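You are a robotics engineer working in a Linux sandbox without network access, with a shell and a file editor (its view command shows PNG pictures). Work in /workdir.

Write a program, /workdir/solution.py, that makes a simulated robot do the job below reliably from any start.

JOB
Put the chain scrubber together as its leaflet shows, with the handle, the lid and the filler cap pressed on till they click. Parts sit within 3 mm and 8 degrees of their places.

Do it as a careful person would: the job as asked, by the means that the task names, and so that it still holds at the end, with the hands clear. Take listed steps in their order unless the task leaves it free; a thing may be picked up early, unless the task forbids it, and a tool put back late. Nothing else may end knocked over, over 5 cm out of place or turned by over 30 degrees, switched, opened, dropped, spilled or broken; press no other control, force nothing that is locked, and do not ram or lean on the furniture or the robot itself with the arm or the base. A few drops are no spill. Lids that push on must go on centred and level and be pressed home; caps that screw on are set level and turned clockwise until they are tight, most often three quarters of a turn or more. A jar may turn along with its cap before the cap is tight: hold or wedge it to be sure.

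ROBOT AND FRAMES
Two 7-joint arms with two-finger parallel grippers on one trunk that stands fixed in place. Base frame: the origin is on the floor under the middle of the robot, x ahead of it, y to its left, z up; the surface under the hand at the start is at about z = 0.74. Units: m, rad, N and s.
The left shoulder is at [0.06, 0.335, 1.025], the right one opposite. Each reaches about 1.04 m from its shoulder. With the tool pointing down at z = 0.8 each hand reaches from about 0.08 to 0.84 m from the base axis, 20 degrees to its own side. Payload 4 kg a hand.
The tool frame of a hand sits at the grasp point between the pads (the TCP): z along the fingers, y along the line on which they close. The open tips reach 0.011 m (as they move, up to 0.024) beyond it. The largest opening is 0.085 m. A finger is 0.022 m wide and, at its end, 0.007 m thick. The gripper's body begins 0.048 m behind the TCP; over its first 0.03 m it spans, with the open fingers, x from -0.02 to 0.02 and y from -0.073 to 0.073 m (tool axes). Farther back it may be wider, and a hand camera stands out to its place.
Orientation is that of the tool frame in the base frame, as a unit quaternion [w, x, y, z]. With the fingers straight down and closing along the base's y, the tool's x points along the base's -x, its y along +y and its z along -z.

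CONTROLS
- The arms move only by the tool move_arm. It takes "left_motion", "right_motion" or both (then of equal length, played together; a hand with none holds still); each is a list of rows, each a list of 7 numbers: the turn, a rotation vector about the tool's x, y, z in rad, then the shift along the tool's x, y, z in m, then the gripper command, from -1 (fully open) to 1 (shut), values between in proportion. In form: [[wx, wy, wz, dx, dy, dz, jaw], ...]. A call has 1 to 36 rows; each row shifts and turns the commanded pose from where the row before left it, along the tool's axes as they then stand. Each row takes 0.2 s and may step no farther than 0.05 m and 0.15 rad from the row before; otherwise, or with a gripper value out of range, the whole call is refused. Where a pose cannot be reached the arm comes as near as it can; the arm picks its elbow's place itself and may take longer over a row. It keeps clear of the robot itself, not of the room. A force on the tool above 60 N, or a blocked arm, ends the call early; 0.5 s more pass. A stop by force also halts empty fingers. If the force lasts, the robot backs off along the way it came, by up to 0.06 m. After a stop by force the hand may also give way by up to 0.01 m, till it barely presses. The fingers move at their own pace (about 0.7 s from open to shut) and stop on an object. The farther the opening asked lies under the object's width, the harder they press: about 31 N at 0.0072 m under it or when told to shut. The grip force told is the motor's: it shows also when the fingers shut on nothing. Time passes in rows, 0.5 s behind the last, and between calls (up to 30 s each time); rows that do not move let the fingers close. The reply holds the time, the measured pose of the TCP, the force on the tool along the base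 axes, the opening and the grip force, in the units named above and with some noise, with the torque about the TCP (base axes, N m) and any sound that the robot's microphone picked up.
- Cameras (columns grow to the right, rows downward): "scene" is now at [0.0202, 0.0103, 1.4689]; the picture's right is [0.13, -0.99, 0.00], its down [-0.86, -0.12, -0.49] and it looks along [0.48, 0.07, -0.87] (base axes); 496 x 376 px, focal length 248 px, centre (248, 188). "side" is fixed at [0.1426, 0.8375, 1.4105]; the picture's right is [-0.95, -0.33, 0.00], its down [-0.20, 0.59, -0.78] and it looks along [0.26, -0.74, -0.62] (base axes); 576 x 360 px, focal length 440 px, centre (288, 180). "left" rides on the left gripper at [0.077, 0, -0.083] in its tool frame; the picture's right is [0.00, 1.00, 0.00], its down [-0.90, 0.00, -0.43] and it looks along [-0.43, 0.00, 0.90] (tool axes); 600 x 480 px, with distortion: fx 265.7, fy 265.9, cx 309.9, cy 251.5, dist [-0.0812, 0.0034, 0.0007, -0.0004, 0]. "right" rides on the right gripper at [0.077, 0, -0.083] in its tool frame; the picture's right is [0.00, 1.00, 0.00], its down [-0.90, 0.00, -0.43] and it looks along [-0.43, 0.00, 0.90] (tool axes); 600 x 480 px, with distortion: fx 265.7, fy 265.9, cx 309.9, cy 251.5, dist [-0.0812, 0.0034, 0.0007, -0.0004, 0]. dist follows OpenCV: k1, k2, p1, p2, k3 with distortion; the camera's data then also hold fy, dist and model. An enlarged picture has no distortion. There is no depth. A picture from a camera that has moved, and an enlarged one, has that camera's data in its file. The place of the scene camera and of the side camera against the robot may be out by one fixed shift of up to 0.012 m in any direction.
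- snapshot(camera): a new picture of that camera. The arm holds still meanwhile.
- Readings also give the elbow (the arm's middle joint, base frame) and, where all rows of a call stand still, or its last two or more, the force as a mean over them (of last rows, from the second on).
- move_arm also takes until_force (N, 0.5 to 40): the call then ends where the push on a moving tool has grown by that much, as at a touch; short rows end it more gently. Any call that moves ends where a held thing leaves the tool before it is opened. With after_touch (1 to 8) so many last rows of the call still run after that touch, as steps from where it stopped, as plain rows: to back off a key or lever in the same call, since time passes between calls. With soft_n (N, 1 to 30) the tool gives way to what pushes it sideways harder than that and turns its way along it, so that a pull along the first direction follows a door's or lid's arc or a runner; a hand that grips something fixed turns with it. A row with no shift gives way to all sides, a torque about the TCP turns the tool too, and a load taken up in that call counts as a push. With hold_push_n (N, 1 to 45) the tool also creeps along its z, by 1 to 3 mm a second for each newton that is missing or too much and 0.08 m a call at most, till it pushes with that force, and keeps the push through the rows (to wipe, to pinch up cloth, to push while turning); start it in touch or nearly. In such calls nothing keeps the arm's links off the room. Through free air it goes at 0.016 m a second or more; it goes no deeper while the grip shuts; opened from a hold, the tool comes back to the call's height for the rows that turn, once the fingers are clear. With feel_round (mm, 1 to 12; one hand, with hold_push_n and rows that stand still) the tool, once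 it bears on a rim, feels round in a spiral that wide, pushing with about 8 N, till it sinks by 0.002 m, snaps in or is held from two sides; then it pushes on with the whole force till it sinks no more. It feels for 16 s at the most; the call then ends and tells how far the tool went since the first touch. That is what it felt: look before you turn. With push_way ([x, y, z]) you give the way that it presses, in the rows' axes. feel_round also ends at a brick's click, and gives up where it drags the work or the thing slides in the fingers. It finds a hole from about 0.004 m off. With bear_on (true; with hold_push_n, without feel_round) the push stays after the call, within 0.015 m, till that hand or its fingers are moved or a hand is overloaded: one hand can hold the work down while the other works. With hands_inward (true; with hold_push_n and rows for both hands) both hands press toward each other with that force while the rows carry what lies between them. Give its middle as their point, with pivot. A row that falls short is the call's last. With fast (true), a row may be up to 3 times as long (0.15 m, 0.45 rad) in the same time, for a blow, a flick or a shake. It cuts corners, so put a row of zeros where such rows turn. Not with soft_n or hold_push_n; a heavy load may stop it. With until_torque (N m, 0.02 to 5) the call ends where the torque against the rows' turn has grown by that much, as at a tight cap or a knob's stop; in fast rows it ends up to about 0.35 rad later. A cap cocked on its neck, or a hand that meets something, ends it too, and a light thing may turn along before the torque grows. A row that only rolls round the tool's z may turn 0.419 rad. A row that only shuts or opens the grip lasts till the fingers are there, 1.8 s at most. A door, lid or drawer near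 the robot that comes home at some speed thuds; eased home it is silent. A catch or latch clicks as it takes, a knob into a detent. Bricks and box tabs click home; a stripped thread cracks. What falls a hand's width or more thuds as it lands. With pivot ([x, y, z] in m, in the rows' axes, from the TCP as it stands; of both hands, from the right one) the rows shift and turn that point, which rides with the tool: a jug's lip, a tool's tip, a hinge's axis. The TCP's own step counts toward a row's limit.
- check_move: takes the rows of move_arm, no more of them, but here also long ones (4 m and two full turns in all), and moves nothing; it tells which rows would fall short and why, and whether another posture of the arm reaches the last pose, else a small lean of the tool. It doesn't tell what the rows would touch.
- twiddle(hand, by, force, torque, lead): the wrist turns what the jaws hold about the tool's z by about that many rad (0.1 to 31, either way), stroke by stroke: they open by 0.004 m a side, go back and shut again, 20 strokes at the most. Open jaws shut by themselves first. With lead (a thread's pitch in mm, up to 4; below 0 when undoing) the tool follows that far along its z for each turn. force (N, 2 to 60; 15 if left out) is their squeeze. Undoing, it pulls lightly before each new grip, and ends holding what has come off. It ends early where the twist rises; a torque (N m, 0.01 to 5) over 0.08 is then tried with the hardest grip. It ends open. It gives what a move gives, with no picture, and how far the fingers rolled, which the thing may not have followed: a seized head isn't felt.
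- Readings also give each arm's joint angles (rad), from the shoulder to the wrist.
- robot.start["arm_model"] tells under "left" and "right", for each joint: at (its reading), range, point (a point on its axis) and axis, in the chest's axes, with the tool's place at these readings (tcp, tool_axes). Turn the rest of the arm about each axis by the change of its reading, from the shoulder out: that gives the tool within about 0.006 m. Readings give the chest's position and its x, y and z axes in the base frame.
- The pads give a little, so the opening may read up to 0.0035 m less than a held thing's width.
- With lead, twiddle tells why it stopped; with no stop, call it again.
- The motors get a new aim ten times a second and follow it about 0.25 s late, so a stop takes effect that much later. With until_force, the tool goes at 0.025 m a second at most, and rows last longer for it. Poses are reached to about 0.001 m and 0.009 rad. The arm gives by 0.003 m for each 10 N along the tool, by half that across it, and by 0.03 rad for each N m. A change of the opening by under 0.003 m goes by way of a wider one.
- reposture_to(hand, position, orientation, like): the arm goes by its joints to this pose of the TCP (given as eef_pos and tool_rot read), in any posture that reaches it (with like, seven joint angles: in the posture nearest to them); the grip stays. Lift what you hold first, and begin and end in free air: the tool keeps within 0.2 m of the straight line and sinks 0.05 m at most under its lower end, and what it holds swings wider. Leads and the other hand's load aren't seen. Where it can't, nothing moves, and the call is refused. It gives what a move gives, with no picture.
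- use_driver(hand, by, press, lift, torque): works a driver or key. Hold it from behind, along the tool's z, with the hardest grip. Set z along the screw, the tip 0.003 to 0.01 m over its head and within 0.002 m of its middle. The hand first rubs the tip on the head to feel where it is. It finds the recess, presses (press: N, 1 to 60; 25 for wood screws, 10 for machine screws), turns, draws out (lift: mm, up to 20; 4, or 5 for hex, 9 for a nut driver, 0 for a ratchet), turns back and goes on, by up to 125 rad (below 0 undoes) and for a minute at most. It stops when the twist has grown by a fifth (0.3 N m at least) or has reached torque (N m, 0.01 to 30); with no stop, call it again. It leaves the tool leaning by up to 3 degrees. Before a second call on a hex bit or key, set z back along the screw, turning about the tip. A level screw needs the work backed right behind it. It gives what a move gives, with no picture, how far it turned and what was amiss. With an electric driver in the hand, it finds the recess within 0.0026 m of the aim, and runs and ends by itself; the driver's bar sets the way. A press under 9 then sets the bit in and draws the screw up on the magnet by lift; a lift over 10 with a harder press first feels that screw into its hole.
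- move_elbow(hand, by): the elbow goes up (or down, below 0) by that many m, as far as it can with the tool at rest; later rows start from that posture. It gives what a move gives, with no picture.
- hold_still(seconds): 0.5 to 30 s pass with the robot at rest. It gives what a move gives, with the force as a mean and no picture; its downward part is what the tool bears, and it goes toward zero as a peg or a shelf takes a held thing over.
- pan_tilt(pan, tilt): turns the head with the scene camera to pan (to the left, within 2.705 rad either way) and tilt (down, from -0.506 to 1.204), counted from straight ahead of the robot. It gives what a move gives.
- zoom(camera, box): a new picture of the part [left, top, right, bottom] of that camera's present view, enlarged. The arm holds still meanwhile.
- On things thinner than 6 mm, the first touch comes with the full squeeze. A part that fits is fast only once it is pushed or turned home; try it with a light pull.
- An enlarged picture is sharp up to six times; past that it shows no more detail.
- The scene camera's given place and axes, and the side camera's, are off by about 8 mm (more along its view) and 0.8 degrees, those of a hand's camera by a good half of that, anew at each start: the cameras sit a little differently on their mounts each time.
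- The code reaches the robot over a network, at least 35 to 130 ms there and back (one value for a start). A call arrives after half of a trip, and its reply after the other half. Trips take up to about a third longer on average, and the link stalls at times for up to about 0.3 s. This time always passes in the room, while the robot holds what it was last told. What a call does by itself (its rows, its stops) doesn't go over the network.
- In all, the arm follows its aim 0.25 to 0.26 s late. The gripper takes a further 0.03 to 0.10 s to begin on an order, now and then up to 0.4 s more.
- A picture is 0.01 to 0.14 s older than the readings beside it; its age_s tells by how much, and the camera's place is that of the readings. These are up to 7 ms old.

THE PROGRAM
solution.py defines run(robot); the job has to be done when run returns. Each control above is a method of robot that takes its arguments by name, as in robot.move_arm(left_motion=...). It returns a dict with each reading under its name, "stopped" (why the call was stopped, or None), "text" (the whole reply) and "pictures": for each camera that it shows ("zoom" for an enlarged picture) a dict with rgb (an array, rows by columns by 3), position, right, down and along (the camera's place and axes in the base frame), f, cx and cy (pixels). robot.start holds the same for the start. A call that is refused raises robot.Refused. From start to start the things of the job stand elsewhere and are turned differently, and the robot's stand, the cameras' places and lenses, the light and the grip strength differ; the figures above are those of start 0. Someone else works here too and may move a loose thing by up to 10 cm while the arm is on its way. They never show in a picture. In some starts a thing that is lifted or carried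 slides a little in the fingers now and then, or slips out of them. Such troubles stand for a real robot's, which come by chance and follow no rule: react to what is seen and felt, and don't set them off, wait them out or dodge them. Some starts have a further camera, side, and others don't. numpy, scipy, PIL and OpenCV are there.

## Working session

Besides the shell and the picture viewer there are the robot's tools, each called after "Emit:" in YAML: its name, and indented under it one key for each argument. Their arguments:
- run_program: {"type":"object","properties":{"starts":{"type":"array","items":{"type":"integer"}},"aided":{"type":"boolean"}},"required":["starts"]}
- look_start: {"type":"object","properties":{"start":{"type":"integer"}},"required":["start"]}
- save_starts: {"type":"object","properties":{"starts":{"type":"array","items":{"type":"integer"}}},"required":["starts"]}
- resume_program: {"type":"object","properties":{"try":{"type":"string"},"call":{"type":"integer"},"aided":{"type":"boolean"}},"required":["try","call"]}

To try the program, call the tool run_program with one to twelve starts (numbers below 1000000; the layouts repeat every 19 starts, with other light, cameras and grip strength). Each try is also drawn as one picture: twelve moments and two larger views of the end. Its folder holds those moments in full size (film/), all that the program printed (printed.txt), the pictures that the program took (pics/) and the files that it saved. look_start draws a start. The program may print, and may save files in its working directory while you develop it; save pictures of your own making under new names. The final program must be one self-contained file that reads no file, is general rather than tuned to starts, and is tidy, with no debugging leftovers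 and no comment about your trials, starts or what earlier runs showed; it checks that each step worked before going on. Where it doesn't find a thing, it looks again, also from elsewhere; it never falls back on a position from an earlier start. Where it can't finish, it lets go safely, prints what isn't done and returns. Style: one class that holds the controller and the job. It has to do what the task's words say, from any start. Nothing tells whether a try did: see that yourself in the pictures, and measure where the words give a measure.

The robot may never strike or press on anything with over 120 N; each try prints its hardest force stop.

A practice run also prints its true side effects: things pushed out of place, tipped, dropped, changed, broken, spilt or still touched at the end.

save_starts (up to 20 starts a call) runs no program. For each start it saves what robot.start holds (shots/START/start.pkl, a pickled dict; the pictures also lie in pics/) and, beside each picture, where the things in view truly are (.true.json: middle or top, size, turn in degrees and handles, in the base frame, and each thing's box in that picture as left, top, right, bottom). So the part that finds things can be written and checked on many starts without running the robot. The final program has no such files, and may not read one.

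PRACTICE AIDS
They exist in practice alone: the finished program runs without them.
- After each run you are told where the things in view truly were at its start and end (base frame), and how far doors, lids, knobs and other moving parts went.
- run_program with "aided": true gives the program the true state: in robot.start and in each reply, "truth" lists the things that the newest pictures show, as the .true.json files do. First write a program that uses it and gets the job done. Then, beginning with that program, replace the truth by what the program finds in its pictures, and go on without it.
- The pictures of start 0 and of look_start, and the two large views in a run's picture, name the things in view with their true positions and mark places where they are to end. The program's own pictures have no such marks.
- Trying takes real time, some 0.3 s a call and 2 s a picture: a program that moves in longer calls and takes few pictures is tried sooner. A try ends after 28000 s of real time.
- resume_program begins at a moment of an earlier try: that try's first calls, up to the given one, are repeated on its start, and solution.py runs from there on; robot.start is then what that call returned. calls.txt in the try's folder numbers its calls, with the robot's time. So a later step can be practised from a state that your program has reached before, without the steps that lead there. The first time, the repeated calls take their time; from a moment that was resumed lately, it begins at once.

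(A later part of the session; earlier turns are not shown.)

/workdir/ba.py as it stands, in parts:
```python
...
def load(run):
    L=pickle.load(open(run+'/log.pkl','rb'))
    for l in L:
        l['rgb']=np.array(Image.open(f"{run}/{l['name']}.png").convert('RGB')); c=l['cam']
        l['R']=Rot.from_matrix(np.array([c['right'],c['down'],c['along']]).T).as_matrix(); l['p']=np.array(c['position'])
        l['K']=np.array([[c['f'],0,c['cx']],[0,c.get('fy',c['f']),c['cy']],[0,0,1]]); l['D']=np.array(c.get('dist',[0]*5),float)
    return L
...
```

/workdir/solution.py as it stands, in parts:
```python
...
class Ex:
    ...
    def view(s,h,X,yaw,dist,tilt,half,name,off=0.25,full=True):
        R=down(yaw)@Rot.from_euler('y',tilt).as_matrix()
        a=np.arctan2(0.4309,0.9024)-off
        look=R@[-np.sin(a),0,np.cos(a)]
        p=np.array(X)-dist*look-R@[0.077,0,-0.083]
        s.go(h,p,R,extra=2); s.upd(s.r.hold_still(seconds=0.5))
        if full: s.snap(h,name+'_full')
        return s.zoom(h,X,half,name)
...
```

View /workdir/v/a.png

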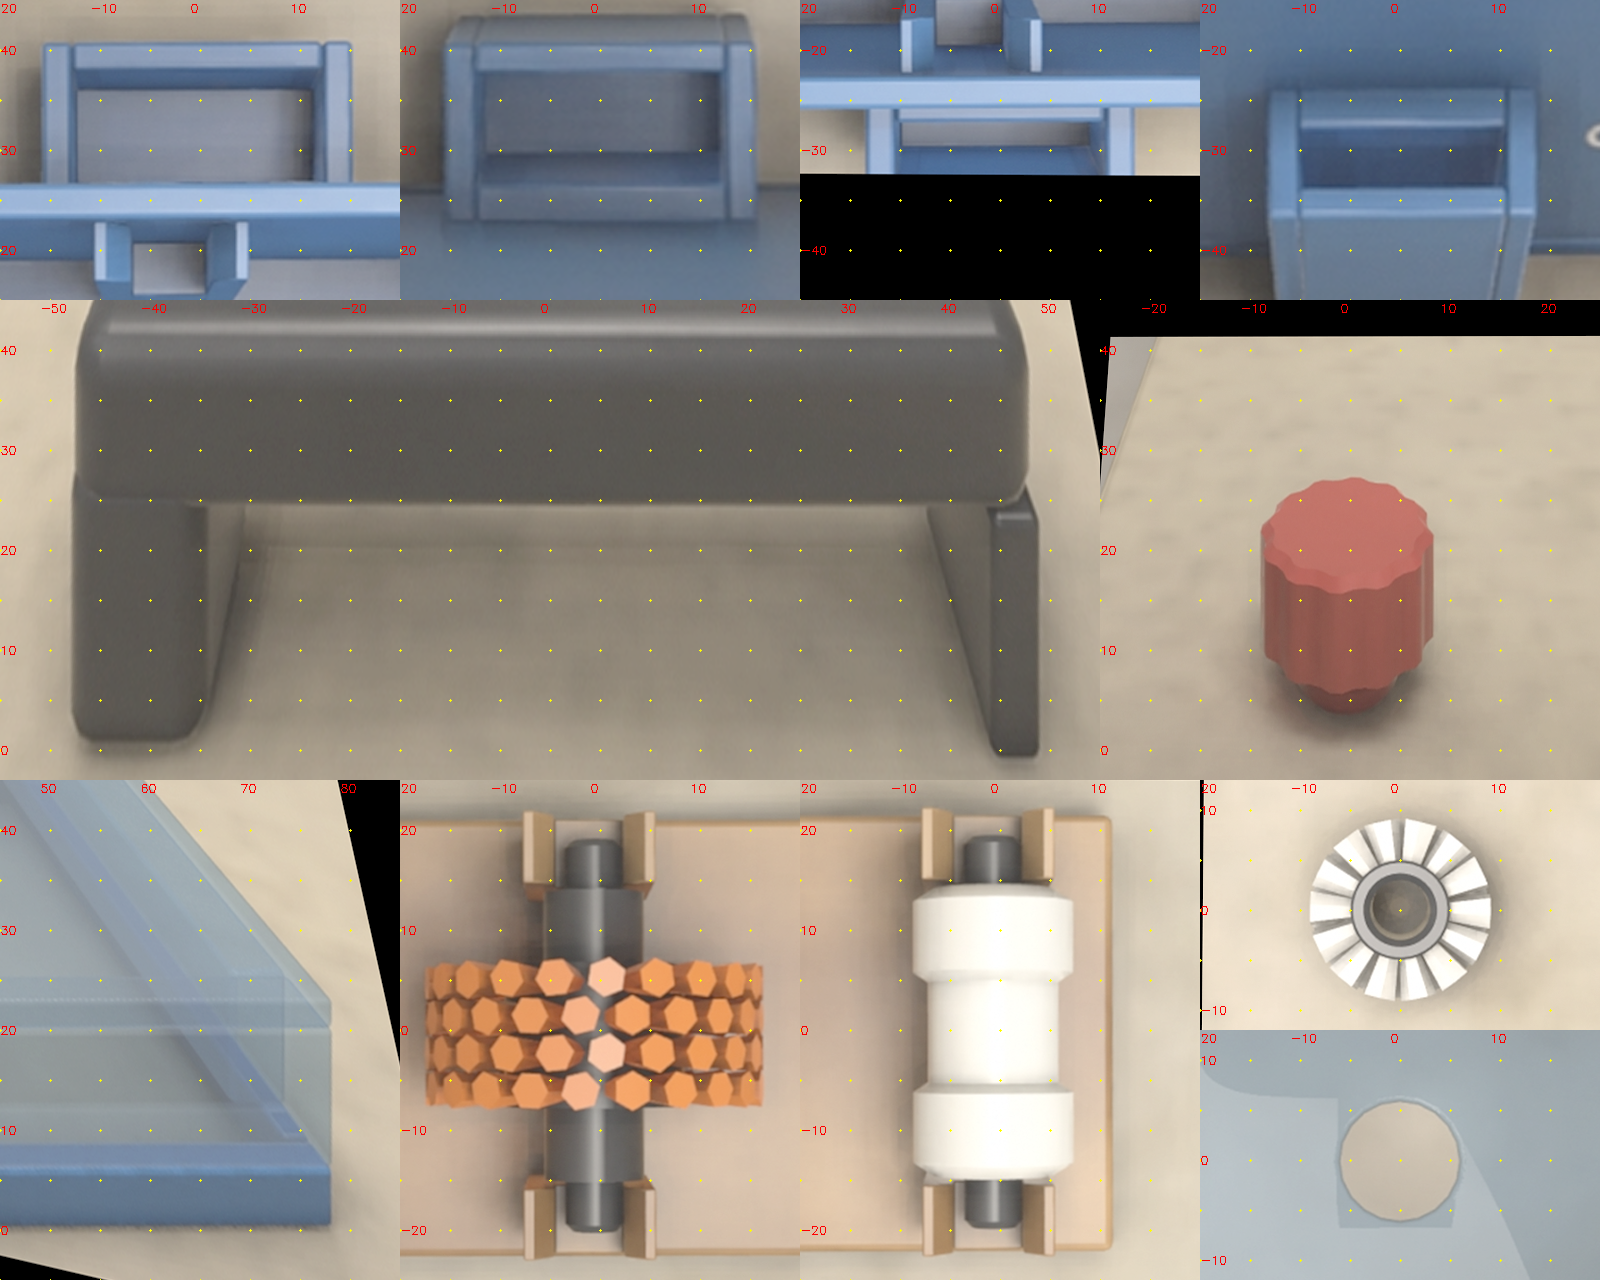

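```bash
cd /workdir
mkdir -p src; cat > src/a_geom.py <<'E'
"""Assembles the chain scrubber in the order of its leaflet.

Parts are found by colour with the head camera and then measured by fitting their outlines to
enlarged pictures of the hand cameras, whose mounts are first calibrated on the scrubber's body.
Poses are 4x4 matrices in metres; the parts' dimensions are written in millimetres.
"""
import itertools
from types import SimpleNamespace

import cv2
import numpy as np
from scipy.optimize import least_squares
from scipy.spatial.transform import Rotation

MM = 1e-3
TABLE_Z = 0.74
FULL_GAP = 0.085
HANDS = ("left", "right")


# ---------------------------------------------------------------- poses

def pose(position=(0, 0, 0), turn=(0, 0, 0)):
    T = np.eye(4)
    T[:3, :3] = Rotation.from_rotvec(turn).as_matrix()
    T[:3, 3] = position
    return T


def at(x=0.0, y=0.0, z=0.0, yaw=0.0):
    """A level pose from millimetres and a heading in radians."""
    return pose(np.array([x, y, z]) * MM, (0, 0, yaw))


def inv(T):
    return np.linalg.inv(T)


def apply(T, points):
    return np.asarray(points) @ T[:3, :3].T + T[:3, 3]


def shifted(T, by):
    return pose(by) @ T


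def raised(T, by):
    return shifted(T, (0, 0, by))


def turn_of(T):
    return Rotation.from_matrix(T[:3, :3]).as_rotvec()


def heading(T):
    return np.arctan2(-T[0, 1], T[1, 1])


def wrap(angle):
    return (angle + np.pi) % (2 * np.pi) - np.pi


def norm(vector):
    return float(np.linalg.norm(vector))


FINGERS_DOWN = np.diag([-1.0, 1.0, -1.0, 1.0])
HAND_CAMERA = pose((0.077, 0, -0.083), (0, -0.4455, 0)) @ pose(turn=(0, 0, np.pi / 2))


def tool_down(position, yaw):
    return pose(position, (0, 0, yaw)) @ FINGERS_DOWN


# ---------------------------------------------------------------- shapes: lists of convex pieces

def box(xs, ys, zs, rounding=0.5):
    """The corners of a box with rounded edges."""
    low, high = np.array([xs, ys, zs], float).T
    ways = np.array([w for w in itertools.product((0, 1, 2), repeat=3) if max(w) == 2], float)
    ways /= np.linalg.norm(ways, axis=1, keepdims=True)
    corner = (high - low) / 2 - rounding + rounding * ways
    signs = np.array(list(itertools.product((-1, 1), repeat=3)))
    return ((low + high) / 2 + (signs[:, None] * corner).reshape(-1, 3)) * MM


def lathe(axis, *profile):
    """The corners of a turned piece about the y or z axis, from (position, radius) pairs."""
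    a = np.linspace(0, 2 * np.pi, 32, endpoint=False)
    rings = np.vstack([np.c_[r * np.cos(a), r * np.sin(a), np.full(len(a), h)] for h, r in profile])
    return (rings if axis == "z" else rings[:, [0, 2, 1]]) * MM


SHAPES = {
    "body": [box((-75, 75), (-23, 23), (0, 41.5)), box((-75, 75), (7.3, 23), (0, 52)),
             box((-75, 75), (-23, -7.3), (0, 52)), box((-15.5, 15.5), (20, 40.8), (0, 15)),
             box((-13.3, 13.3), (-36.2, -20), (0, 34))],
    "pad": [box((-10.5, 10.5), (-18.5, 18.5), (0, 28), 2)],
    "brush": [lathe("z", (0.6, 8.9), (19.4, 8.9))],
    "wheel": [lathe("y", (-7, 16.8), (7, 16.8)), lathe("y", (-14.7, 5), (14.7, 5)),
              lathe("y", (-19.5, 2.8), (19.5, 2.8))],
    "roller": [lathe("y", (-14.7, 6), (-13, 8), (-5.8, 8), (-4.8, 6.5)), lathe("y", (-6, 6.5), (6, 6.5)),
               lathe("y", (14.7, 6), (13, 8), (5.8, 8), (4.8, 6.5)), lathe("y", (-19.5, 2.8), (19.5, 2.8))],
    "magnet": [box((-12, 12), (-5, 5), (0, 22), 1)],
    "handle": [box((-9, 9), (-47.7, 47.7), (24, 41), 4), box((-9, 9), (-47.7, -34.3), (0, 30), 3),
               box((-10, 10), (44, 49), (0, 24.5), 1)],
    "lid": [box((-78.5, 78.5), (-26.5, 26.5), (0, 23))],
    "cap": [lathe("z", (7, 8.6), (16.2, 8.6), (17, 7.8)), lathe("z", (0, 4.6), (1.5, 5.7), (7, 5.7))],
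}
E
cat > src/b_vision.py <<'E'


# ---------------------------------------------------------------- fitting outlines to pictures

def make_view(picture, mount):
    """A picture with its camera; mount corrects the camera's given pose."""
    given = np.eye(4)
    axes = np.array([picture["right"], picture["down"], picture["along"]], float).T
    given[:3, :3] = Rotation.from_matrix(axes).as_matrix()
    given[:3, 3] = picture["position"]
    rgb = cv2.GaussianBlur(np.asarray(picture["rgb"], np.float32), (0, 0), 1.0)
    return SimpleNamespace(rgb=rgb, given=given, T=given @ mount, f=float(picture["f"]),
                           centre=np.array([picture["cx"], picture["cy"]]) - 0.5)


def project(view, points):
    local = (np.asarray(points) - view.T[:3, 3]) @ view.T[:3, :3]
    return view.f * local[..., :2] / np.maximum(local[..., 2:], 0.01) + view.centre


def unproject(view, pixels, z):
    """Where the rays through the pixels meet the level plane at height z."""
    flat = (np.asarray(pixels, float) - view.centre) / view.f
    rays = np.concatenate([flat, np.ones_like(flat[..., :1])], -1) @ view.T[:3, :3].T
    return view.T[:3, 3] + rays * (z - view.T[2, 3]) / np.minimum(rays[..., 2:], -1e-3)


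def sample(image, pixels):
    pixels = pixels.astype(np.float32)
    return cv2.remap(image, pixels[..., 0], pixels[..., 1], cv2.INTER_LINEAR, borderMode=cv2.BORDER_REPLICATE)


def hull_of(view, points):
    """The outline of a convex piece: its corners' indices and pixels, and its sides' outward normals."""
    pixels = project(view, points)
    order = cv2.convexHull(pixels.astype(np.float32), returnPoints=False)[:, 0]
    corners = pixels[order]
    sides = np.roll(corners, -1, 0) - corners
    lengths = np.linalg.norm(sides, axis=1) + 1e-9
    normals = np.c_[sides[:, 1], -sides[:, 0]] / lengths[:, None]
    return SimpleNamespace(order=order, corners=corners, lengths=lengths, normals=normals)


def outside_by(hull, pixels):
    solid = hull.lengths > 0.05
    offsets = (hull.corners * hull.normals).sum(1)
    return (pixels @ hull.normals[solid].T - offsets[solid]).max(1, initial=-1e9)


def outline(view, shape, T, hidden_by=(), spacing=4.0):
    """Points on the visible outline of a shape, in its own frame, and their normals in the picture."""
    hulls = [hull_of(view, apply(T, piece)) for piece in shape]
    covers = [hull_of(view, piece) for piece in hidden_by]
    size = np.array(view.rgb.shape[1::-1])
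    points, normals = [], []
    for piece, hull in zip(shape, hulls):
        ends = np.cumsum(hull.lengths)
        run = np.arange(spacing / 2, ends[-1], max(spacing, ends[-1] / 600))
        side = np.searchsorted(ends, run)
        share = (1 - (ends[side] - run) / hull.lengths[side])[:, None]
        found = piece[hull.order[side]] * (1 - share) + piece[np.roll(hull.order, -1)[side]] * share
        pixels = project(view, apply(T, found))
        keep = ((pixels > 4) & (pixels < size - 5)).all(1)
        for other in hulls:
            if other is not hull:
                keep &= outside_by(other, pixels) > -0.2
        for cover in covers:
            keep &= outside_by(cover, pixels) > 0.008 * view.f
        points.append(found[keep])
        normals.append(hull.normals[side][keep])
    return np.vstack(points), np.vstack(normals)


def find_edges(view, pixels, normals, span):
    """For each pixel, the offset along its normal of the clearest nearby edge, and the edge's strength."""
    reach = int(np.ceil(span)) + 2
    steps = np.arange(-reach, reach + 1)
    along = np.c_[-normals[:, 1], normals[:, 0]]
    line = pixels[:, None] + steps[:, None] * normals[:, None]
    colour = sum(sample(view.rgb, line + k * along[:, None]) for k in (-1.5, 0, 1.5)) / 3
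    total = colour.sum(2, keepdims=True) + 30
    level = np.median(total) / 3
    change = np.linalg.norm(np.gradient(colour, axis=1), axis=2) / level
    tint = np.linalg.norm(np.gradient(colour / total, axis=1), axis=2)
    tint = cv2.dilate(tint.astype(np.float32), np.ones((1, 3), np.uint8))
    strength = (0.5 * change + 8 * tint)[:, 1:-1]
    peaks = (change[:, 1:-1] >= change[:, :-2]) & (change[:, 1:-1] > change[:, 2:])
    score = strength * peaks * np.exp(-0.7 * (steps[1:-1] / span) ** 2)
    rows, best = np.arange(len(pixels)), score.argmax(1)
    before, top, after = (change[rows, best + k] for k in range(3))
    fine = np.clip((after - before) / (2 * np.maximum(2 * top - before - after, 1e-6)), -0.5, 0.5)
    return steps[best + 1] + fine, (strength * peaks)[rows, best]


def nudged(T, step):
    return T @ pose(step[:3], step[3:])


def fit(view, shape, guess, freedom, search, hidden_by=()):
    """Fits a shape's outline to a picture.

    freedom says how far the pose may plausibly be from the guess (three shifts and three turns, in the
    shape's frame) and search how far from the guess edges are sought, in metres. The result's quality is
    the share of the outline that lies on an edge.
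    """
    freedom = np.asarray(freedom, float)
    free = np.flatnonzero(freedom)
    scale = view.f / norm(apply(guess, shape[0].mean(0)) - view.T[:3, 3])
    tight = max(0.3 * MM * scale, 0.8)
    step, span = np.zeros(6), max(search * scale, 3 * tight)
    for _ in range(int(np.log(span / tight) / np.log(1.4)) + 2):
        T = nudged(guess, step)
        points, normals = outline(view, shape, T, hidden_by)
        if len(points) < 12:
            return SimpleNamespace(T=guess, quality=0.0, step=np.zeros(6), doubt=freedom)
        pixels = project(view, apply(T, points))
        offsets, strength = find_edges(view, pixels, normals, span)
        edges = pixels + offsets[:, None] * normals
        trust = np.clip(strength / 0.06, 0, 1)
        slopes = np.array([((project(view, apply(nudged(guess, step + 1e-5 * np.eye(6)[k]), points)) - pixels)
                            * normals).sum(1) / 1e-5 for k in free]).T
        change, stiffness = np.zeros(len(free)), np.diag(freedom[free] ** -2.0)
        for width in (span, span / 2, span / 3, span / 4):
            weight = trust / (1 + ((offsets - slopes @ change) / width) ** 2) ** 2 / (2 * tight) ** 2
            information = (slopes.T * weight) @ slopes + stiffness
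            change = np.linalg.solve(information, slopes.T @ (weight * offsets) - stiffness @ step[free])
        step[free] += change
        span = max(span / 1.4, 2.5 * tight)
    good = (abs(offsets - slopes @ change) < 1.5 * tight) & (strength > 0.03)
    doubt = np.zeros(6)
    doubt[free] = np.sqrt(np.diag(np.linalg.inv(information)))
    return SimpleNamespace(T=nudged(guess, step), quality=good.mean(), step=step, doubt=doubt,
                           points=points[good], normals=normals[good], edges=edges[good])
E
cat > dev.py <<'E'
import glob, pickle, json, sys
from PIL import Image
for _f in sorted(glob.glob('/workdir/src/[a-c]*.py')): exec(compile(open(_f).read(),_f,'exec'))
np.set_printoptions(suppress=True,linewidth=200)
def loadlog(run):
    L={}
    for l in pickle.load(open(run+'/log.pkl','rb')):
        l['cam']['rgb']=np.array(Image.open(f"{run}/{l['name']}.png").convert('RGB')); L[l['name']]=l
    return L
def draw(view,shape,T,hidden=(),im=None,col=(0,255,0)):
    if im is None: im=np.clip(view.rgb,0,255).astype(np.uint8).copy()
    P,N=outline(view,shape,T,hidden)
    for u in project(view,apply(T,P)): cv2.circle(im,(int(round(u[0]*8)),int(round(u[1]*8))),5,col,-1,cv2.LINE_AA,3)
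    return im
def tile(ims,n,out,sc=1):
    ims=[cv2.resize(i,None,fx=sc,fy=sc,interpolation=cv2.INTER_AREA) for i in ims]
    h=max(i.shape[0] for i in ims);w=max(i.shape[1] for i in ims); W=np.zeros((h*((len(ims)+n-1)//n),w*n,3),np.uint8)
    for k,i in enumerate(ims): W[k//n*h:k//n*h+i.shape[0],k%n*w:k%n*w+i.shape[1]]=i
    Image.fromarray(W).save(out)
E
cat > t3.py <<'E'
from dev import *
import time
L=loadlog('runs/006_start11')
x=np.array([4.25,0.2,2.0,-7.2,-6.5,3.2])*1e-3
B=at(425,96,740,np.radians(-164))@at(0,-2.2,0)
F=[];t=time.time()
for i in range(11):
    l=L[f'b{i}']; v=make_view(l['cam'],nudged(np.eye(4),x)); f=fit(v,SHAPES['body'],B,[.01,.01,.01,.03,.03,.05],0.004)
    tool=np.eye(4); tool[:3,:3]=l['pose'][1]; tool[:3,3]=l['pose'][0]; v.tcp=tool@HAND_CAMERA
    print(i,round(f.quality,2),(f.step*1e3).round(2),(f.doubt*1e3).round(2)); F.append((v,f))
print(time.time()-t)
for key in ('given','tcp'):
  for freez in (0,1):
    def res(p):
        out=[]
        for v,f in F:
            w=SimpleNamespace(T=nudged(getattr(v,key),p[:6]),f=v.f,centre=v.centre)
            out.append(((project(w,apply(nudged(B,np.array([p[6],p[7],p[9]*freez,p[10]*freez,p[11]*freez,p[8]])),f.points))-f.edges)*f.normals).sum(1))
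        return np.concatenate(out)
    o=least_squares(res,np.r_[x,0,0,0,0,0,0],x_scale=1e-3); print(key,np.std(o.fun).round(3),(o.x*1e3).round(2))
print('free',np.std(np.concatenate([((project(v,apply(f.T,f.points))-f.edges)*f.normals).sum(1) for v,f in F])))
E
python3 t3.py
```

```text
0 0.82 [-0.78 -0.16 -1.14  7.12  8.63  3.37] [0.2  0.25 0.3  5.26 7.33 1.01]
1 0.99 [-0.46  0.5  -0.39  8.73  3.55  4.57] [0.21 0.13 0.21 3.02 4.11 0.86]
2 0.78 [ 0.25  0.25  0.25 12.81 -8.88  2.64] [0.14 0.08 0.22 2.26 5.62 1.3 ]
3 0.99 [-0.04  0.18 -0.43  5.14 -1.5   4.9 ] [0.06 0.08 0.1  3.35 2.84 1.78]
4 0.9 [-0.01  0.03 -0.03  4.88 -9.37  5.58] [0.15 0.2  0.17 4.32 6.41 0.9 ]
5 0.91 [-0.25 -0.29 -0.06 -1.87  1.37  6.18] [0.16 0.06 0.28 2.86 4.   1.16]
6 0.96 [  0.76   0.47  -0.38  11.   -12.8    7.45] [0.19 0.15 0.23 3.28 4.94 0.88]
7 0.97 [  0.82  -0.1   -1.04   3.19 -11.45   6.44] [0.18 0.15 0.25 3.37 7.54 1.28]
8 0.83 [ 0.08 -0.09 -0.05  2.68 -1.4   5.08] [0.12 0.07 0.2  2.46 4.76 1.1 ]
9 0.99 [ 0.09 -0.2   0.04 -2.87 -0.6   5.  ] [0.07 0.06 0.12 2.35 3.25 1.21]
10 0.82 [ 0.15  0.05  0.13  5.22 -3.6   4.87] [0.15 0.19 0.16 4.12 6.26 0.84]
0.38262033462524414
given 0.661 [ 3.69  0.75  2.1  -4.34 -2.23 -2.81  0.01 -0.14 12.44  0.    0.    0.  ]
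given 0.626 [ 3.48  0.81  2.36 -3.32 -0.46 -5.3   0.06 -0.02 15.44 -0.3   3.39 -2.44]
tcp 0.673 [ 3.88  0.43  1.95 -5.86 -5.41  5.09  0.08 -0.57  4.72  0.    0.    0.  ]
tcp 0.64 [ 3.72  0.56  2.33 -4.21 -4.02  3.    0.13 -0.47  7.2  -0.4   2.53 -1.97]
free 0.373820081486259
```

```bash
cd /workdir; cat >> t3.py <<'E'
ims=[]
for i in (0,2,3,4,8,10):
    v,f=F[i]; im=np.clip(v.rgb,0,255).astype(np.uint8).copy()
    P,N=outline(v,SHAPES['body'],f.T); u=project(v,apply(f.T,P)); off,st=find_edges(v,u,N,4)
    for a,n,o in zip(u,N,off): cv2.line(im,tuple(np.round(a).astype(int).tolist()),tuple(np.round(a+n*o*10).astype(int).tolist()),(255,0,0),1)
    ims.append(im)
tile(ims,3,'v/a.png')
E
python3 t3.py >/dev/null
```

```text
(no output)
```

View /workdir/v/a.png

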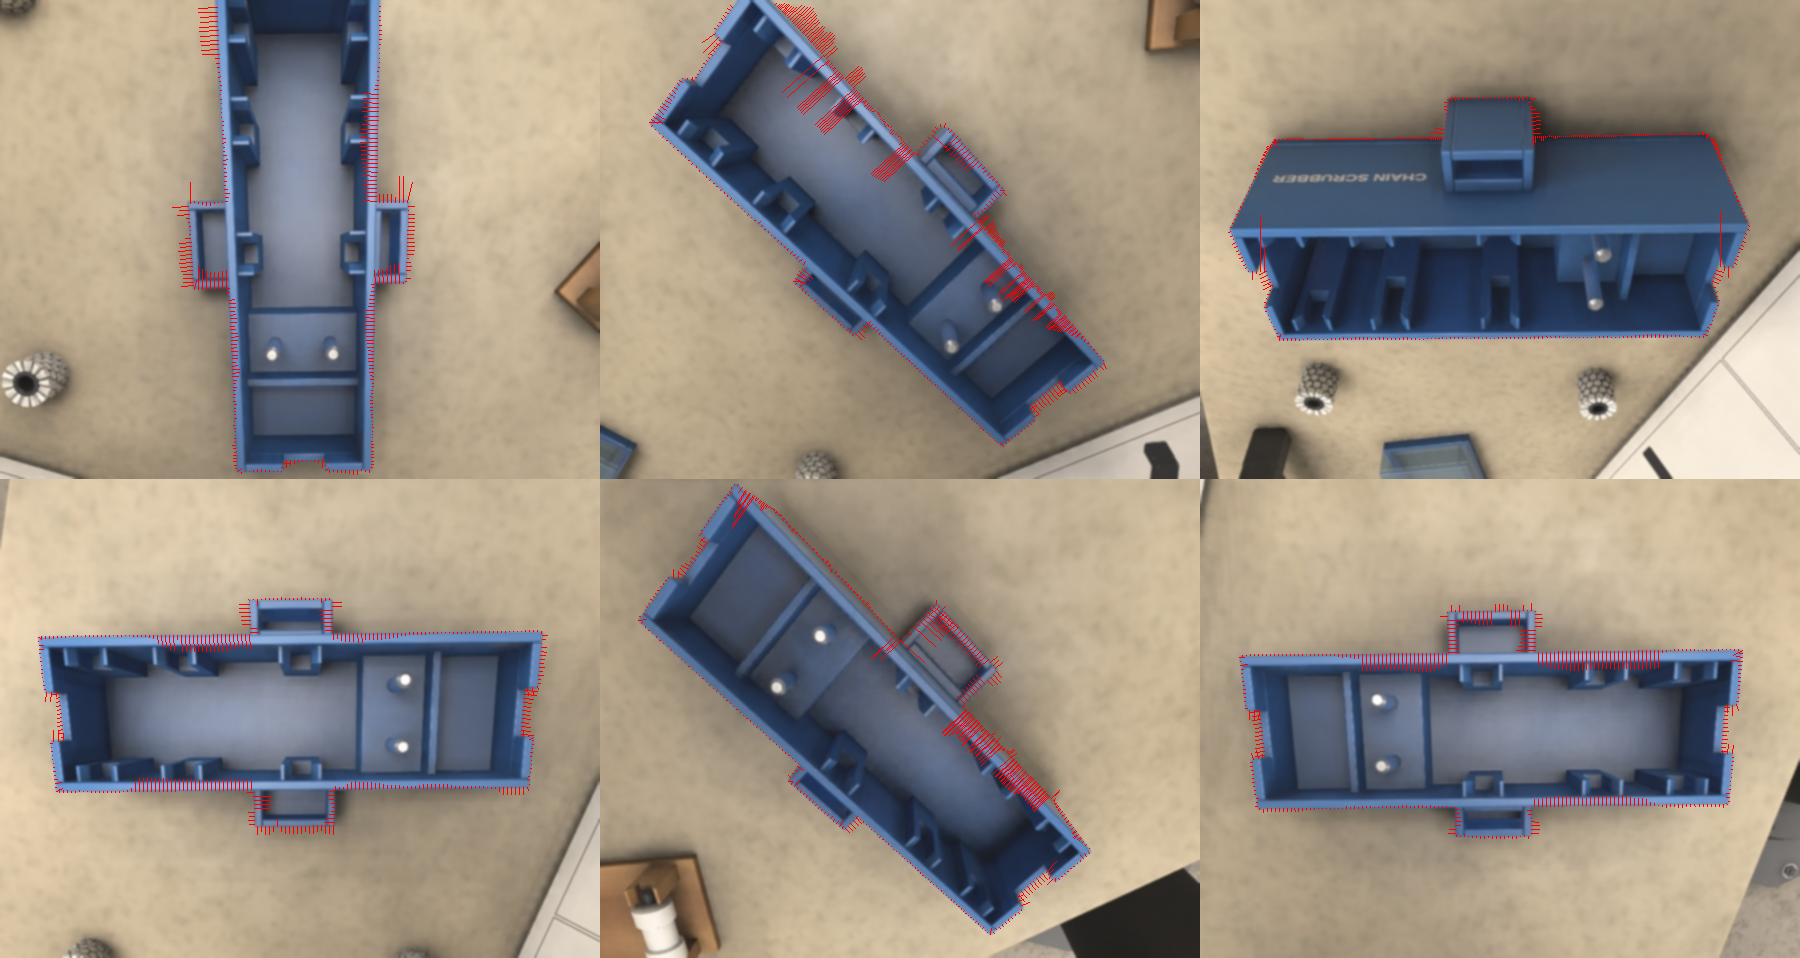

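```bash
cd /workdir; python3 - <<'E'
s=open('src/b_vision.py').read()
a=s.index('def find_edges'); b=s.index('def nudged')
s=s[:a]+'''def find_edges(view, pixels, normals, span, key):
    """For each pixel, the offset along its normal of the clearest nearby edge, and the edge's strength.

    key weighs red, green and blue into a value that is higher on the part than around it; without a key
    any change of colour counts.
    """
    reach = int(np.ceil(span)) + 2
    steps = np.arange(-reach, reach + 1)
    along = np.c_[-normals[:, 1], normals[:, 0]]
    line = pixels[:, None] + steps[:, None] * normals[:, None]
    colour = sum(sample(view.rgb, line + k * along[:, None]) for k in (-1.5, 0, 1.5)) / 3
    total = colour.sum(2, keepdims=True) + 30
    slope = np.gradient(colour, axis=1) * 3 / np.median(total)
    if key is None:
        change = np.linalg.norm(slope, axis=2) / 2 + 6 * np.linalg.norm(np.gradient(colour / total, axis=1), axis=2)
    else:
        change = np.maximum(-slope @ np.array(key), 0)
    strength = change[:, 1:-1] * (change[:, 1:-1] >= change[:, :-2]) * (change[:, 1:-1] > change[:, 2:])
    rows, best = np.arange(len(pixels)), (strength * np.exp(-0.7 * (steps[1:-1] / span) ** 2)).argmax(1)
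    before, top, after = (change[rows, best + k] for k in range(3))
    fine = np.clip((after - before) / (2 * np.maximum(2 * top - before - after, 1e-6)), -0.5, 0.5)
    return steps[best + 1] + fine, strength[rows, best]


'''+s[b:]
s=s.replace('def fit(view, shape, guess, freedom, search, hidden_by=()):','def fit(view, shape, key, guess, freedom, search, hidden_by=()):').replace('find_edges(view, pixels, normals, span)\n        edges','find_edges(view, pixels, normals, span, key)\n        edges')
open('src/b_vision.py','w').write(s)
E
sed -i "s/SHAPES\['body'\],B,/SHAPES['body'],(-1,0,1),B,/; s/find_edges(v,u,N,4)/find_edges(v,u,N,4,(-1,0,1))/" t3.py; python3 t3.py
```

```text
0 1.0 [-0.14 -0.02  0.06  7.29 -1.79  5.  ] [0.17 0.14 0.23 3.01 6.15 0.82]
1 0.99 [-0.35  0.46 -0.38  7.54  0.1   5.1 ] [0.19 0.13 0.2  2.92 3.66 0.82]
2 0.91 [-0.    1.15  0.38 33.72 -2.71  4.18] [0.13 0.05 0.28 2.31 4.95 0.87]
3 0.98 [-0.02  0.44 -0.44 12.77 -0.25  6.13] [0.08 0.09 0.11 3.8  3.29 2.05]
4 1.0 [-0.24  0.22  0.21  7.96  0.66  4.54] [0.12 0.14 0.15 3.08 5.38 0.75]
5 0.91 [-0.28 -0.22 -0.06  0.55 -0.04  5.71] [0.16 0.06 0.3  3.05 4.17 1.18]
6 0.98 [0.49 0.38 0.01 6.93 1.68 4.72] [0.18 0.13 0.22 2.83 4.64 0.83]
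7 1.0 [ 0.18  0.35 -0.01  8.85  0.17  5.  ] [0.17 0.14 0.22 3.06 6.33 0.91]
8 0.95 [ 0.17 -0.3   0.01 -3.37 -2.2   5.3 ] [0.12 0.06 0.21 2.25 4.64 0.96]
9 0.98 [ 0.1  -0.36  0.07 -7.7  -0.32  4.91] [0.08 0.06 0.13 2.5  3.42 1.29]
10 1.0 [ 0.11  0.13  0.18  7.97 -1.74  5.07] [0.12 0.13 0.15 2.78 5.39 0.7 ]
0.2875244617462158
given 0.8 [ 2.82  1.43  2.27 -0.5   2.78 -4.41  0.01 -0.07 16.03  0.    0.    0.  ]
given 0.697 [ 2.63  1.59  2.8   1.57  4.32 -6.51  0.07  0.16 18.57 -0.54  6.5  -2.58]
tcp 0.844 [ 3.02  1.09  2.11 -2.05 -0.68  4.24  0.09 -0.49  7.61  0.    0.    0.  ]
tcp 0.751 [ 2.87  1.34  2.75  0.62  0.61  2.37  0.14 -0.28  9.85 -0.64  5.78 -2.04]
free 0.3056590248048673
```

```bash
cd /workdir; cat > t4.py <<'E'
from dev import *
for run in ('runs/006_start11','runs/004_start11'):
  L=loadlog(run)
  for n,l in L.items():
    if l['hand']=='scene' or '_' in n: continue
    v=make_view(l['cam'],np.eye(4)); tool=np.eye(4); tool[:3,:3]=l['pose'][1]; tool[:3,3]=l['pose'][0]; c=tool@HAND_CAMERA
    print(n,l['hand'],c[:3,3].round(2),((v.given-c)[:3,3]*1e3).round(1),(turn_of(v.given@inv(c))*1e3).round(1))
for s in range(12):
    d=pickle.load(open(f'shots/{s}/start.pkl','rb')); o=[]
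    for h in HANDS:
        q=d[h+'_tool_rot']; tool=pose(d[h+'_eef_pos'],Rotation.from_quat(q,scalar_first=True).as_rotvec()); c=tool@HAND_CAMERA; v=make_view(d['pictures'][h],np.eye(4))
        o+=[((v.given-c)[:3,3]*1e3).round(1),(turn_of(v.given@inv(c))*1e3).round(1),((np.array(d['arm_model'][h]['tcp'])@np.array(d['chest axes'])+d['chest position']-tool[:3,3])*1e3).round(1)]
    print(s,*o,d['pictures']['left']['f'],d['pictures']['scene']['f'])
E
python3 t4.py
```

```text
b0 right [0.43 0.1  0.98] [ 0.8 -0.5  0. ] [1.6 2.3 0. ]
b1 right [0.31 0.06 0.94] [ 0.5 -0.7  0.1] [ 1.6  1.  -1.2]
b2 right [0.39 0.12 0.97] [ 0.4 -0.7  0.1] [ 1.8  2.3 -1.8]
b3 right [0.39 0.22 0.93] [ 0.5 -0.7  0. ] [ 1.9  0.9 -0.1]
b4 right [0.43 0.1  0.97] [ 0.5 -0.5  0.3] [ 1.9  1.9 -1.2]
b5 right [0.46 0.17 0.96] [ 0.4 -0.7 -0.2] [ 0.4 -0.2 -2.2]
b6 right [0.5  0.12 0.96] [ 0.2 -0.8  0.3] [ 1.9  0.1 -2. ]
b7 right [0.43 0.1  0.98] [ 0.4 -0.7  0.1] [ 1.5  0.9 -2.5]
b8 right [0.46 0.08 0.97] [ 0.2 -0.5 -0. ] [ 0.5 -0.1 -0.8]
b9 right [0.45 0.02 0.96] [ 0.5 -0.5  0. ] [0.  0.6 0.7]
b10 right [0.43 0.1  0.98] [ 0.5 -0.4 -0. ] [ 0.4  0.9 -0.9]
handle0 right [ 0.36 -0.12  0.96] [ 0.5 -0.9  0.1] [ 2.3  1.4 -1.5]
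handle1 right [ 0.24 -0.17  0.91] [ 0.8 -0.4 -0. ] [ 0.5  2.5 -2.1]
handle2 right [ 0.31 -0.    0.91] [ 0.1 -0.6  0.2] [ 1.4  2.  -0.1]
handle3 right [ 0.42 -0.01  0.91] [ 0.1 -0.6  0.3] [ 1.8  1.6 -1. ]
lid0 right [ 0.4  -0.02  0.91] [ 0.4 -0.7  0.2] [ 1.4  2.3 -0.3]
lidc0 right [ 0.4  -0.02  0.91] [ 0.4 -0.7  0.2] [ 1.3  2.3 -0.5]
lide0 right [ 0.4  -0.02  0.91] [ 0.4 -0.7  0.1] [ 1.4  2.5 -0.5]
lid1 right [ 0.34 -0.09  0.91] [ 0.5 -0.5 -0.1] [ 1.5  1.9 -0.5]
lidc1 right [ 0.34 -0.09  0.91] [ 0.5 -0.5 -0.2] [ 1.5  2.  -0.7]
lide1 right [ 0.34 -0.09  0.91] [ 0.5 -0.5 -0.2] [ 1.5  2.  -0.8]
lid2 right [ 0.31 -0.18  0.89] [ 0.2 -0.1 -0.1] [ 0.3  1.7 -3.7]
lidc2 right [ 0.31 -0.18  0.89] [ 0.1 -0.1 -0.2] [ 0.2  1.8 -4. ]
lide2 right [ 0.31 -0.18  0.89] [ 0.1 -0.1 -0.2] [ 0.1  1.8 -4.3]
lid3 right [ 0.46 -0.14  0.96] [ 0.8 -0.4  0.1] [-0.6  0.2 -1.3]
lidc3 right [ 0.46 -0.14  0.96] [ 0.8 -0.4  0.2] [-0.7 -0.1 -1.3]
lide3 right [ 0.46 -0.14  0.96] [ 0.8 -0.4  0.2] [-0.7 -0.3 -1.4]
cap0 right [ 0.52 -0.27  0.93] [ 0.4 -0.4 -0. ] [ 1.9  0.7 -1.4]
cap1 right [ 0.38 -0.27  0.85] [ 0.3 -0.6  0. ] [-0.3 -0.   0.3]
cap2 right [ 0.51 -0.15  0.89] [-0.  -0.6 -0. ] [1.9 0.3 0.7]
brush0 right [0.36 0.1  0.9 ] [ 0.7 -0.7  0. ] [ 0.5  2.4 -1.7]
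brush1 right [ 0.36 -0.02  0.95] [ 0.6 -0.7  0.2] [ 1.9  1.3 -0.8]
brush2 right [ 0.22 -0.07  0.88] [ 0.6 -0.6  0.1] [ 1.3  1.7 -0.5]
wheel0 left [0.42 0.28 0.96] [-0.2  0.7 -0.3] [ 0.9  0.9 -1.3]
stand0 left [0.42 0.28 0.96] [-0.3  0.7 -0.3] [ 1.   0.8 -1.2]
roller0 left [0.4  0.22 0.96] [ 0.1  0.5 -0.2] [ 1.4  2.6 -0.9]
wheel1 left [0.3  0.31 0.9 ] [ 0.   0.5 -0.1] [ 2.2  1.7 -1. ]
stand1 left [0.3  0.31 0.9 ] [ 0.   0.5 -0. ] [ 2.4  1.7 -0.8]
roller1 left [0.3  0.31 0.9 ] [0.  0.6 0. ] [ 1.9  1.9 -2.5]
wheel2 left [0.31 0.23 0.91] [ 0.1  0.8 -0.1] [-1.   3.1 -1.6]
stand2 left [0.31 0.23 0.91] [ 0.1  0.8 -0.1] [-1.   3.1 -1.8]
roller2 left [0.28 0.18 0.91] [ 0.   0.6 -0.1] [-0.8  1.5 -1. ]
wheel3 left [0.37 0.17 0.91] [0.  0.8 0.1] [ 0.1  0.9 -1.8]
stand3 left [0.37 0.17 0.91] [-0.1  0.8  0.1] [ 0.1  0.8 -1.9]
roller3 left [0.35 0.11 0.91] [-0.3  0.9 -0.1] [-0.   1.7 -1.8]
pad0 left [0.28 0.14 0.9 ] [-0.1  0.3  0. ] [-0.3  0.6 -3.3]
pad1 left [0.32 0.25 0.94] [ 0.3  0.5 -0.4] [1.7 2.9 0.2]
mag0 left [0.54 0.35 0.95] [ 0.2  0.7 -0.5] [ 1.6  1.2 -2.2]
mag1 left [0.47 0.26 0.89] [ 0.1  0.8 -0.1] [-0.2  0.5 -0.5]
0 [0.5 0.4 0.2] [1.3 0.1 0.9] [0.1 0.1 0.2] [-0.3 -0.5  0.1] [ 1.3 -0.   1.2] [0.  0.1 0.1] 265.7 248.0
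1 [ 0.6 -0.8 -0.1] [0.6 0.5 1.1] [ 0.4 -0.3  0.1] [-0.6  0.   0.2] [2.  1.8 1.2] [ 0.1 -0.2  0. ] 265.7 223.2
2 [ 0.7 -0.1 -0.4] [-0.2  0.8 -0.2] [ 0.2  0.1 -0. ] [-0.3 -0.3 -0.1] [ 0.2  0.7 -0.4] [0.1 0.2 0.1] 265.7 241.2
3 [-0.2  0.3  0. ] [-0.5  2.4  0.7] [ 0.1 -0.2 -0.1] [ 0.9 -0.4  0.2] [-0.3  3.4  0.5] [ 0.3 -0.3 -0.1] 265.7 201.1
4 [ 1.   0.2 -0.4] [1.  1.1 0.3] [ 0.4  0.  -0.1] [-0.4 -0.4  0.1] [0.3 2.3 0.4] [ 0.4 -0.1  0. ] 265.7 243.5
5 [-0.5  0.1  0. ] [-0.7 -0.7  1.2] [-0.4  0.  -0.1] [0.6 0.1 0.2] [-0.5 -0.5  0.4] [-0.3 -0.  -0.1] 265.7 201.1
6 [ 0.4 -0.3 -0.2] [ 1.3 -0.4  0.3] [-0.   0.1  0. ] [-0.2  0.3  0.5] [ 0.9  1.3 -1.3] [ 0.5 -0.1  0.2] 265.7 228.8
7 [-0.3  0.3  0. ] [ 1.   0.7 -0.6] [0.  0.2 0.1] [1.  0.1 0. ] [ 0.5  0.7 -0.9] [0.2 0.2 0. ] 265.7 223.7
8 [-0.3 -0.3 -0.4] [ 0.  -0.2  0.9] [-0.2 -0.1 -0.1] [ 0.1  0.5 -0.4] [0.6 0.  1.1] [ 0.1  0.1 -0.1] 265.7 243.3
9 [ 0.3  0.6 -0. ] [ 0.   0.4 -0.3] [ 0.  -0.1  0. ] [ 0.4 -0.3  0. ] [ 0.  -0.3  0.4] [ 0.1  0.  -0.1] 265.7 249.4
10 [-0.   0.1  0.1] [-0.9  1.4  0. ] [ 0.   0.1 -0. ] [0.6 0.3 0.1] [-0.2  0.5 -0.8] [-0.2  0.1  0.1] 265.7 201.5
11 [ 0.4  0.6 -0. ] [ 0.5  2.5 -0.7] [ 0.2 -0.   0.1] [ 0.4 -0.7  0.2] [ 1.2  1.4 -1.4] [0.1 0.  0.2] 265.7 247.3
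```

```bash
cd /workdir; cat > t3.py <<'E'
from dev import *
L=loadlog('runs/006_start11')
x=np.array([4.25,0.2,2.0,-7.2,-6.5,3.2])*1e-3
B=at(425,96,740,np.radians(-164)+0.005)@at(0,-2.2,0)
F=[]
for n,l in L.items():
    if n[0]!='b' or 'full' in n: continue
    v=make_view(l['cam'],nudged(np.eye(4),x)); f=fit(v,SHAPES['body'],(-1,0,1),B,[.01,.01,.003,.003,.003,.05],0.003)
    tool=np.eye(4); tool[:3,:3]=l['pose'][1]; tool[:3,3]=l['pose'][0]; v.tcp=tool@HAND_CAMERA; v.name=n
    P,N=outline(v,SHAPES['body'],f.T); u=project(v,apply(f.T,P)); off,st=find_edges(v,u,N,4,(-1,0,1))
    f.points,f.normals,f.edges=P,N,u+N*off[:,None]
    Q=P*1e3; top=Q[:,2]>51
    f.cat=np.select([top&(abs(Q[:,1])>22.4),top&(abs(Q[:,0])>74.4),(Q[:,2]<1),Q[:,1]>40,Q[:,1]>23.1,Q[:,1]<-35.6,Q[:,1]<-23.1],range(7),7)
    F.append((v,f))
for sel in (2,8):
  for mode in (0,1):
    def res(p,all=False):
        out=[]
        for v,f in F:
            G=v.given.copy()
            if mode: G[:3,:3]=Rotation.from_rotvec(p[9:12]).as_matrix()@G[:3,:3]
            w=SimpleNamespace(T=nudged(G,p[:6]),f=v.f,centre=v.centre)
            r=((project(w,apply(nudged(B,np.array([p[6],p[7],0,0,0,p[8]])),f.points))-f.edges)*f.normals).sum(1)/v.f*190+p[12]*1e3
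            out.append(r if all else r[f.cat<sel])
        return out if all else np.concatenate(out+[p[9:12]*10])
    o=least_squares(res,np.r_[x,np.zeros(7)],x_scale=1e-3,loss='soft_l1',f_scale=0.1); print(sel,mode,np.std(o.fun).round(3),(o.x*1e3).round(2))
    if sel==2 and mode==1:
        for (v,f),r in zip(F,res(o.x,True)):
            print(v.name.ljust(5),' '.join(f'{np.median(r[m]):5.2f}' if m.sum()>3 else '     ' for m in [(f.cat==0)&(f.points[:,1]>0),(f.cat==0)&(f.points[:,1]<0),(f.cat==1)&(f.points[:,0]>0),(f.cat==1)&(f.points[:,0]<0)]+[f.cat==k for k in range(2,8)]),(apply(inv(B),v.T[:3,3])*1e3).round())
E
python3 t3.py
```

```text
2 0 0.384 [  3.58  -0.09   1.9   -8.87   0.3  -10.35  -0.01  -0.13  14.96   0.     0.     0.    -0.01]
2 1 0.372 [ 4.09  0.32  2.11 -6.71 -5.63 -0.54 -0.41  0.26  5.96 -1.47 -2.35  2.35 -0.03]
b0     0.04 -0.09       -0.19       -0.34 -0.12  0.10 -0.20 -0.39 [ -2.  -1. 235.]
b1     0.01  0.05       -0.10  0.12 -0.52 -0.53  0.31 -0.09 -0.11 [115.  -1. 201.]
b1_0  -0.01  0.05              0.09 -0.56        0.32        0.04 [115.  -1. 201.]
b1_1  -0.04  0.07              0.03 -0.55 -0.51  0.32 -0.06       [115.  -1. 201.]
b1_2  -0.05  0.08       -0.06                    0.32 -0.02 -0.28 [115.  -1. 201.]
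b2     0.00       -0.09  5.10  1.30 -0.45  3.63  2.39  1.93  0.71 [ 25. -28. 231.]
b3    -0.00        0.08  0.02  0.33             -0.11        0.06 [  -6. -122.  193.]
b3_0  -0.07        0.07                                      0.11 [  -6. -122.  193.]
b3_1   0.01                                                       [  -6. -122.  193.]
b3_2  -0.01             -0.09                               -0.06 [  -6. -122.  193.]
b4    -0.10 -0.02  0.02 -0.01       -0.44 -0.14  0.19 -0.25 -0.21 [ -5.   3. 233.]
b4_0   0.02 -0.03  0.00             -0.34 -0.13       -0.26 -0.21 [ -5.   3. 233.]
b4_1  -0.02 -0.04                   -0.38 -0.09       -0.21       [ -5.   3. 233.]
b4_2  -0.04 -0.04       -0.04       -0.40 -0.09       -0.22 -0.24 [ -5.   3. 233.]
b5     0.06        0.16 -0.22 -0.06 -0.43        0.37 -0.07  0.03 [-60. -50. 220.]
b6    -0.16  0.21 -0.19        0.23 -0.44 -0.54  0.39 -0.41 -0.36 [-79.   8. 217.]
b7     0.14 -0.14 -0.21             -0.31  0.07  0.08 -0.18 -0.39 [ -0.   8. 234.]
b8          -0.10  0.01  0.21  0.16 -0.16 -0.27  0.09 -0.25  0.18 [-24.  34. 231.]
b9           0.03 -0.09  0.18  0.12 -0.10 -0.17  0.23       -0.02 [  4.  82. 217.]
b9_0         0.10 -0.15        0.09       -0.17  0.19       -0.16 [  4.  82. 217.]
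b9_1         0.15              0.06        0.02  0.28             [  4.  82. 217.]
b9_2         0.11        0.10  0.06       -0.11  0.29       -0.08 [  4.  82. 217.]
b10    0.17 -0.24  0.10 -0.10       -0.32 -0.10 -0.02 -0.22 -0.28 [  2.   2. 235.]
8 0 0.439 [ 3.69  1.16  2.35 -2.   -1.11 -6.34 -0.01 -0.08 11.03  0.    0.    0.   -0.05]
8 1 0.434 [ 3.72  1.2   2.37 -2.   -3.7  -0.29 -0.57  0.28  6.64 -1.06 -3.05  2.2  -0.04]
```

```bash
cd /workdir; cat >> t3.py <<'E'
v,f=[a for a in F if a[0].name=='b2'][0]; print(f.step,f.quality)
F=[a for a in F if a[0].name!='b2']
for src in ('given','mix'):
 for name,act in (('base',[]),('rot',[9,10,11]),('intr',[13,14,15]),('rot+intr',[9,10,11,13,14,15]),('tilt',[16,17,18]),('all',[9,10,11,13,14,15,16,17,18])):
    idx=list(range(9))+[12]+act
    def res(q):
        p=np.zeros(19); p[idx]=q; out=[]
        for v,f in F:
            G=v.given.copy()
            G[:3,:3]=Rotation.from_rotvec(p[9:12]).as_matrix()@G[:3,:3]
            if src=='mix':
                G=G@inv(HAND_CAMERA); G[:3,3]=(v.tcp@inv(HAND_CAMERA))[:3,3]; G=G@HAND_CAMERA
            w=SimpleNamespace(T=nudged(G,p[:6]),f=v.f*(1+p[13]),centre=v.centre+v.f*p[14:16])
            r=((project(w,apply(nudged(B,np.array([p[6],p[7],p[16],p[17],p[18],p[8]])),f.points))-f.edges)*f.normals).sum(1)/v.f*190+p[12]*1e3
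            out.append(r[f.cat<3])
        return np.concatenate(out+[p[9:]*10])
    o=least_squares(res,np.r_[x,np.zeros(len(idx)-6)],x_scale=1e-3,loss='soft_l1',f_scale=0.1); print(src,name,np.std(o.fun).round(3),(o.x*1e3).round(2))
tile([draw(v,SHAPES['body'],f.T)],1,'v/a.png')
E
python3 t3.py | tail -13
```

```text
[ 0.00142677  0.00126291 -0.00514668  0.00128362 -0.00034358 -0.00052421] 0.6963470319634704
given base 0.158 [  3.38   0.61   2.06  -4.94   1.76 -11.38   0.02  -0.15  16.62  -0.04]
given rot 0.119 [ 3.94  0.62  2.18 -5.01 -4.76 -0.69 -0.48  0.24  6.56 -0.04 -1.31 -2.58  2.39]
given intr 0.147 [  3.11  -0.18   4.45  -2.24  -2.72  -9.31  -0.01  -0.14  13.66   0.   -12.61  -5.47  -7.22]
given rot+intr 0.113 [ 3.75  0.3   3.25 -2.79 -6.37 -2.02 -0.47  0.18  7.63 -0.02 -0.98 -2.57  2.22 -5.71 -3.08 -4.12]
given tilt 0.145 [  3.52   0.81   2.26  -3.59   0.64 -10.27   0.05  -0.22  15.42  -0.01  -0.2   -1.89  -3.12]
given all 0.111 [ 3.66  0.5   3.95 -1.47 -5.69 -2.82 -0.39  0.29  8.64 -0.01 -1.18 -2.31  2.22 -8.62 -3.14 -3.92 -0.17  2.29 -0.59]
mix base 0.128 [ 3.67 -0.16  2.06 -8.6  -3.18 -0.59  0.19 -0.69  4.64 -0.11]
mix rot 0.103 [ 4.21 -0.18  1.98 -8.97 -6.95  4.14 -0.02 -0.38  0.99 -0.08 -2.39 -2.35  2.17]
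mix intr 0.123 [  3.57  -0.79   4.16  -5.57  -4.38   0.6    0.19  -0.69   3.21  -0.05 -11.45  -1.37  -6.8 ]
mix rot+intr 0.101 [ 4.13 -0.54  3.13 -6.07 -6.85  4.32 -0.01 -0.42  0.83 -0.05 -2.03 -2.15  2.13 -5.99 -0.23 -5.04]
mix tilt 0.102 [ 3.88 -0.01  2.23 -7.58 -4.65  0.42  0.22 -0.86  3.2  -0.06 -0.22 -4.27 -2.19]
mix all 0.09 [ 4.21 -0.19  4.08 -5.55 -6.94  4.98  0.02 -1.   -0.09 -0.03  1.57 -0.88  2.   -9.45  0.38 -2.95 -0.37 -4.31 -0.04]
```

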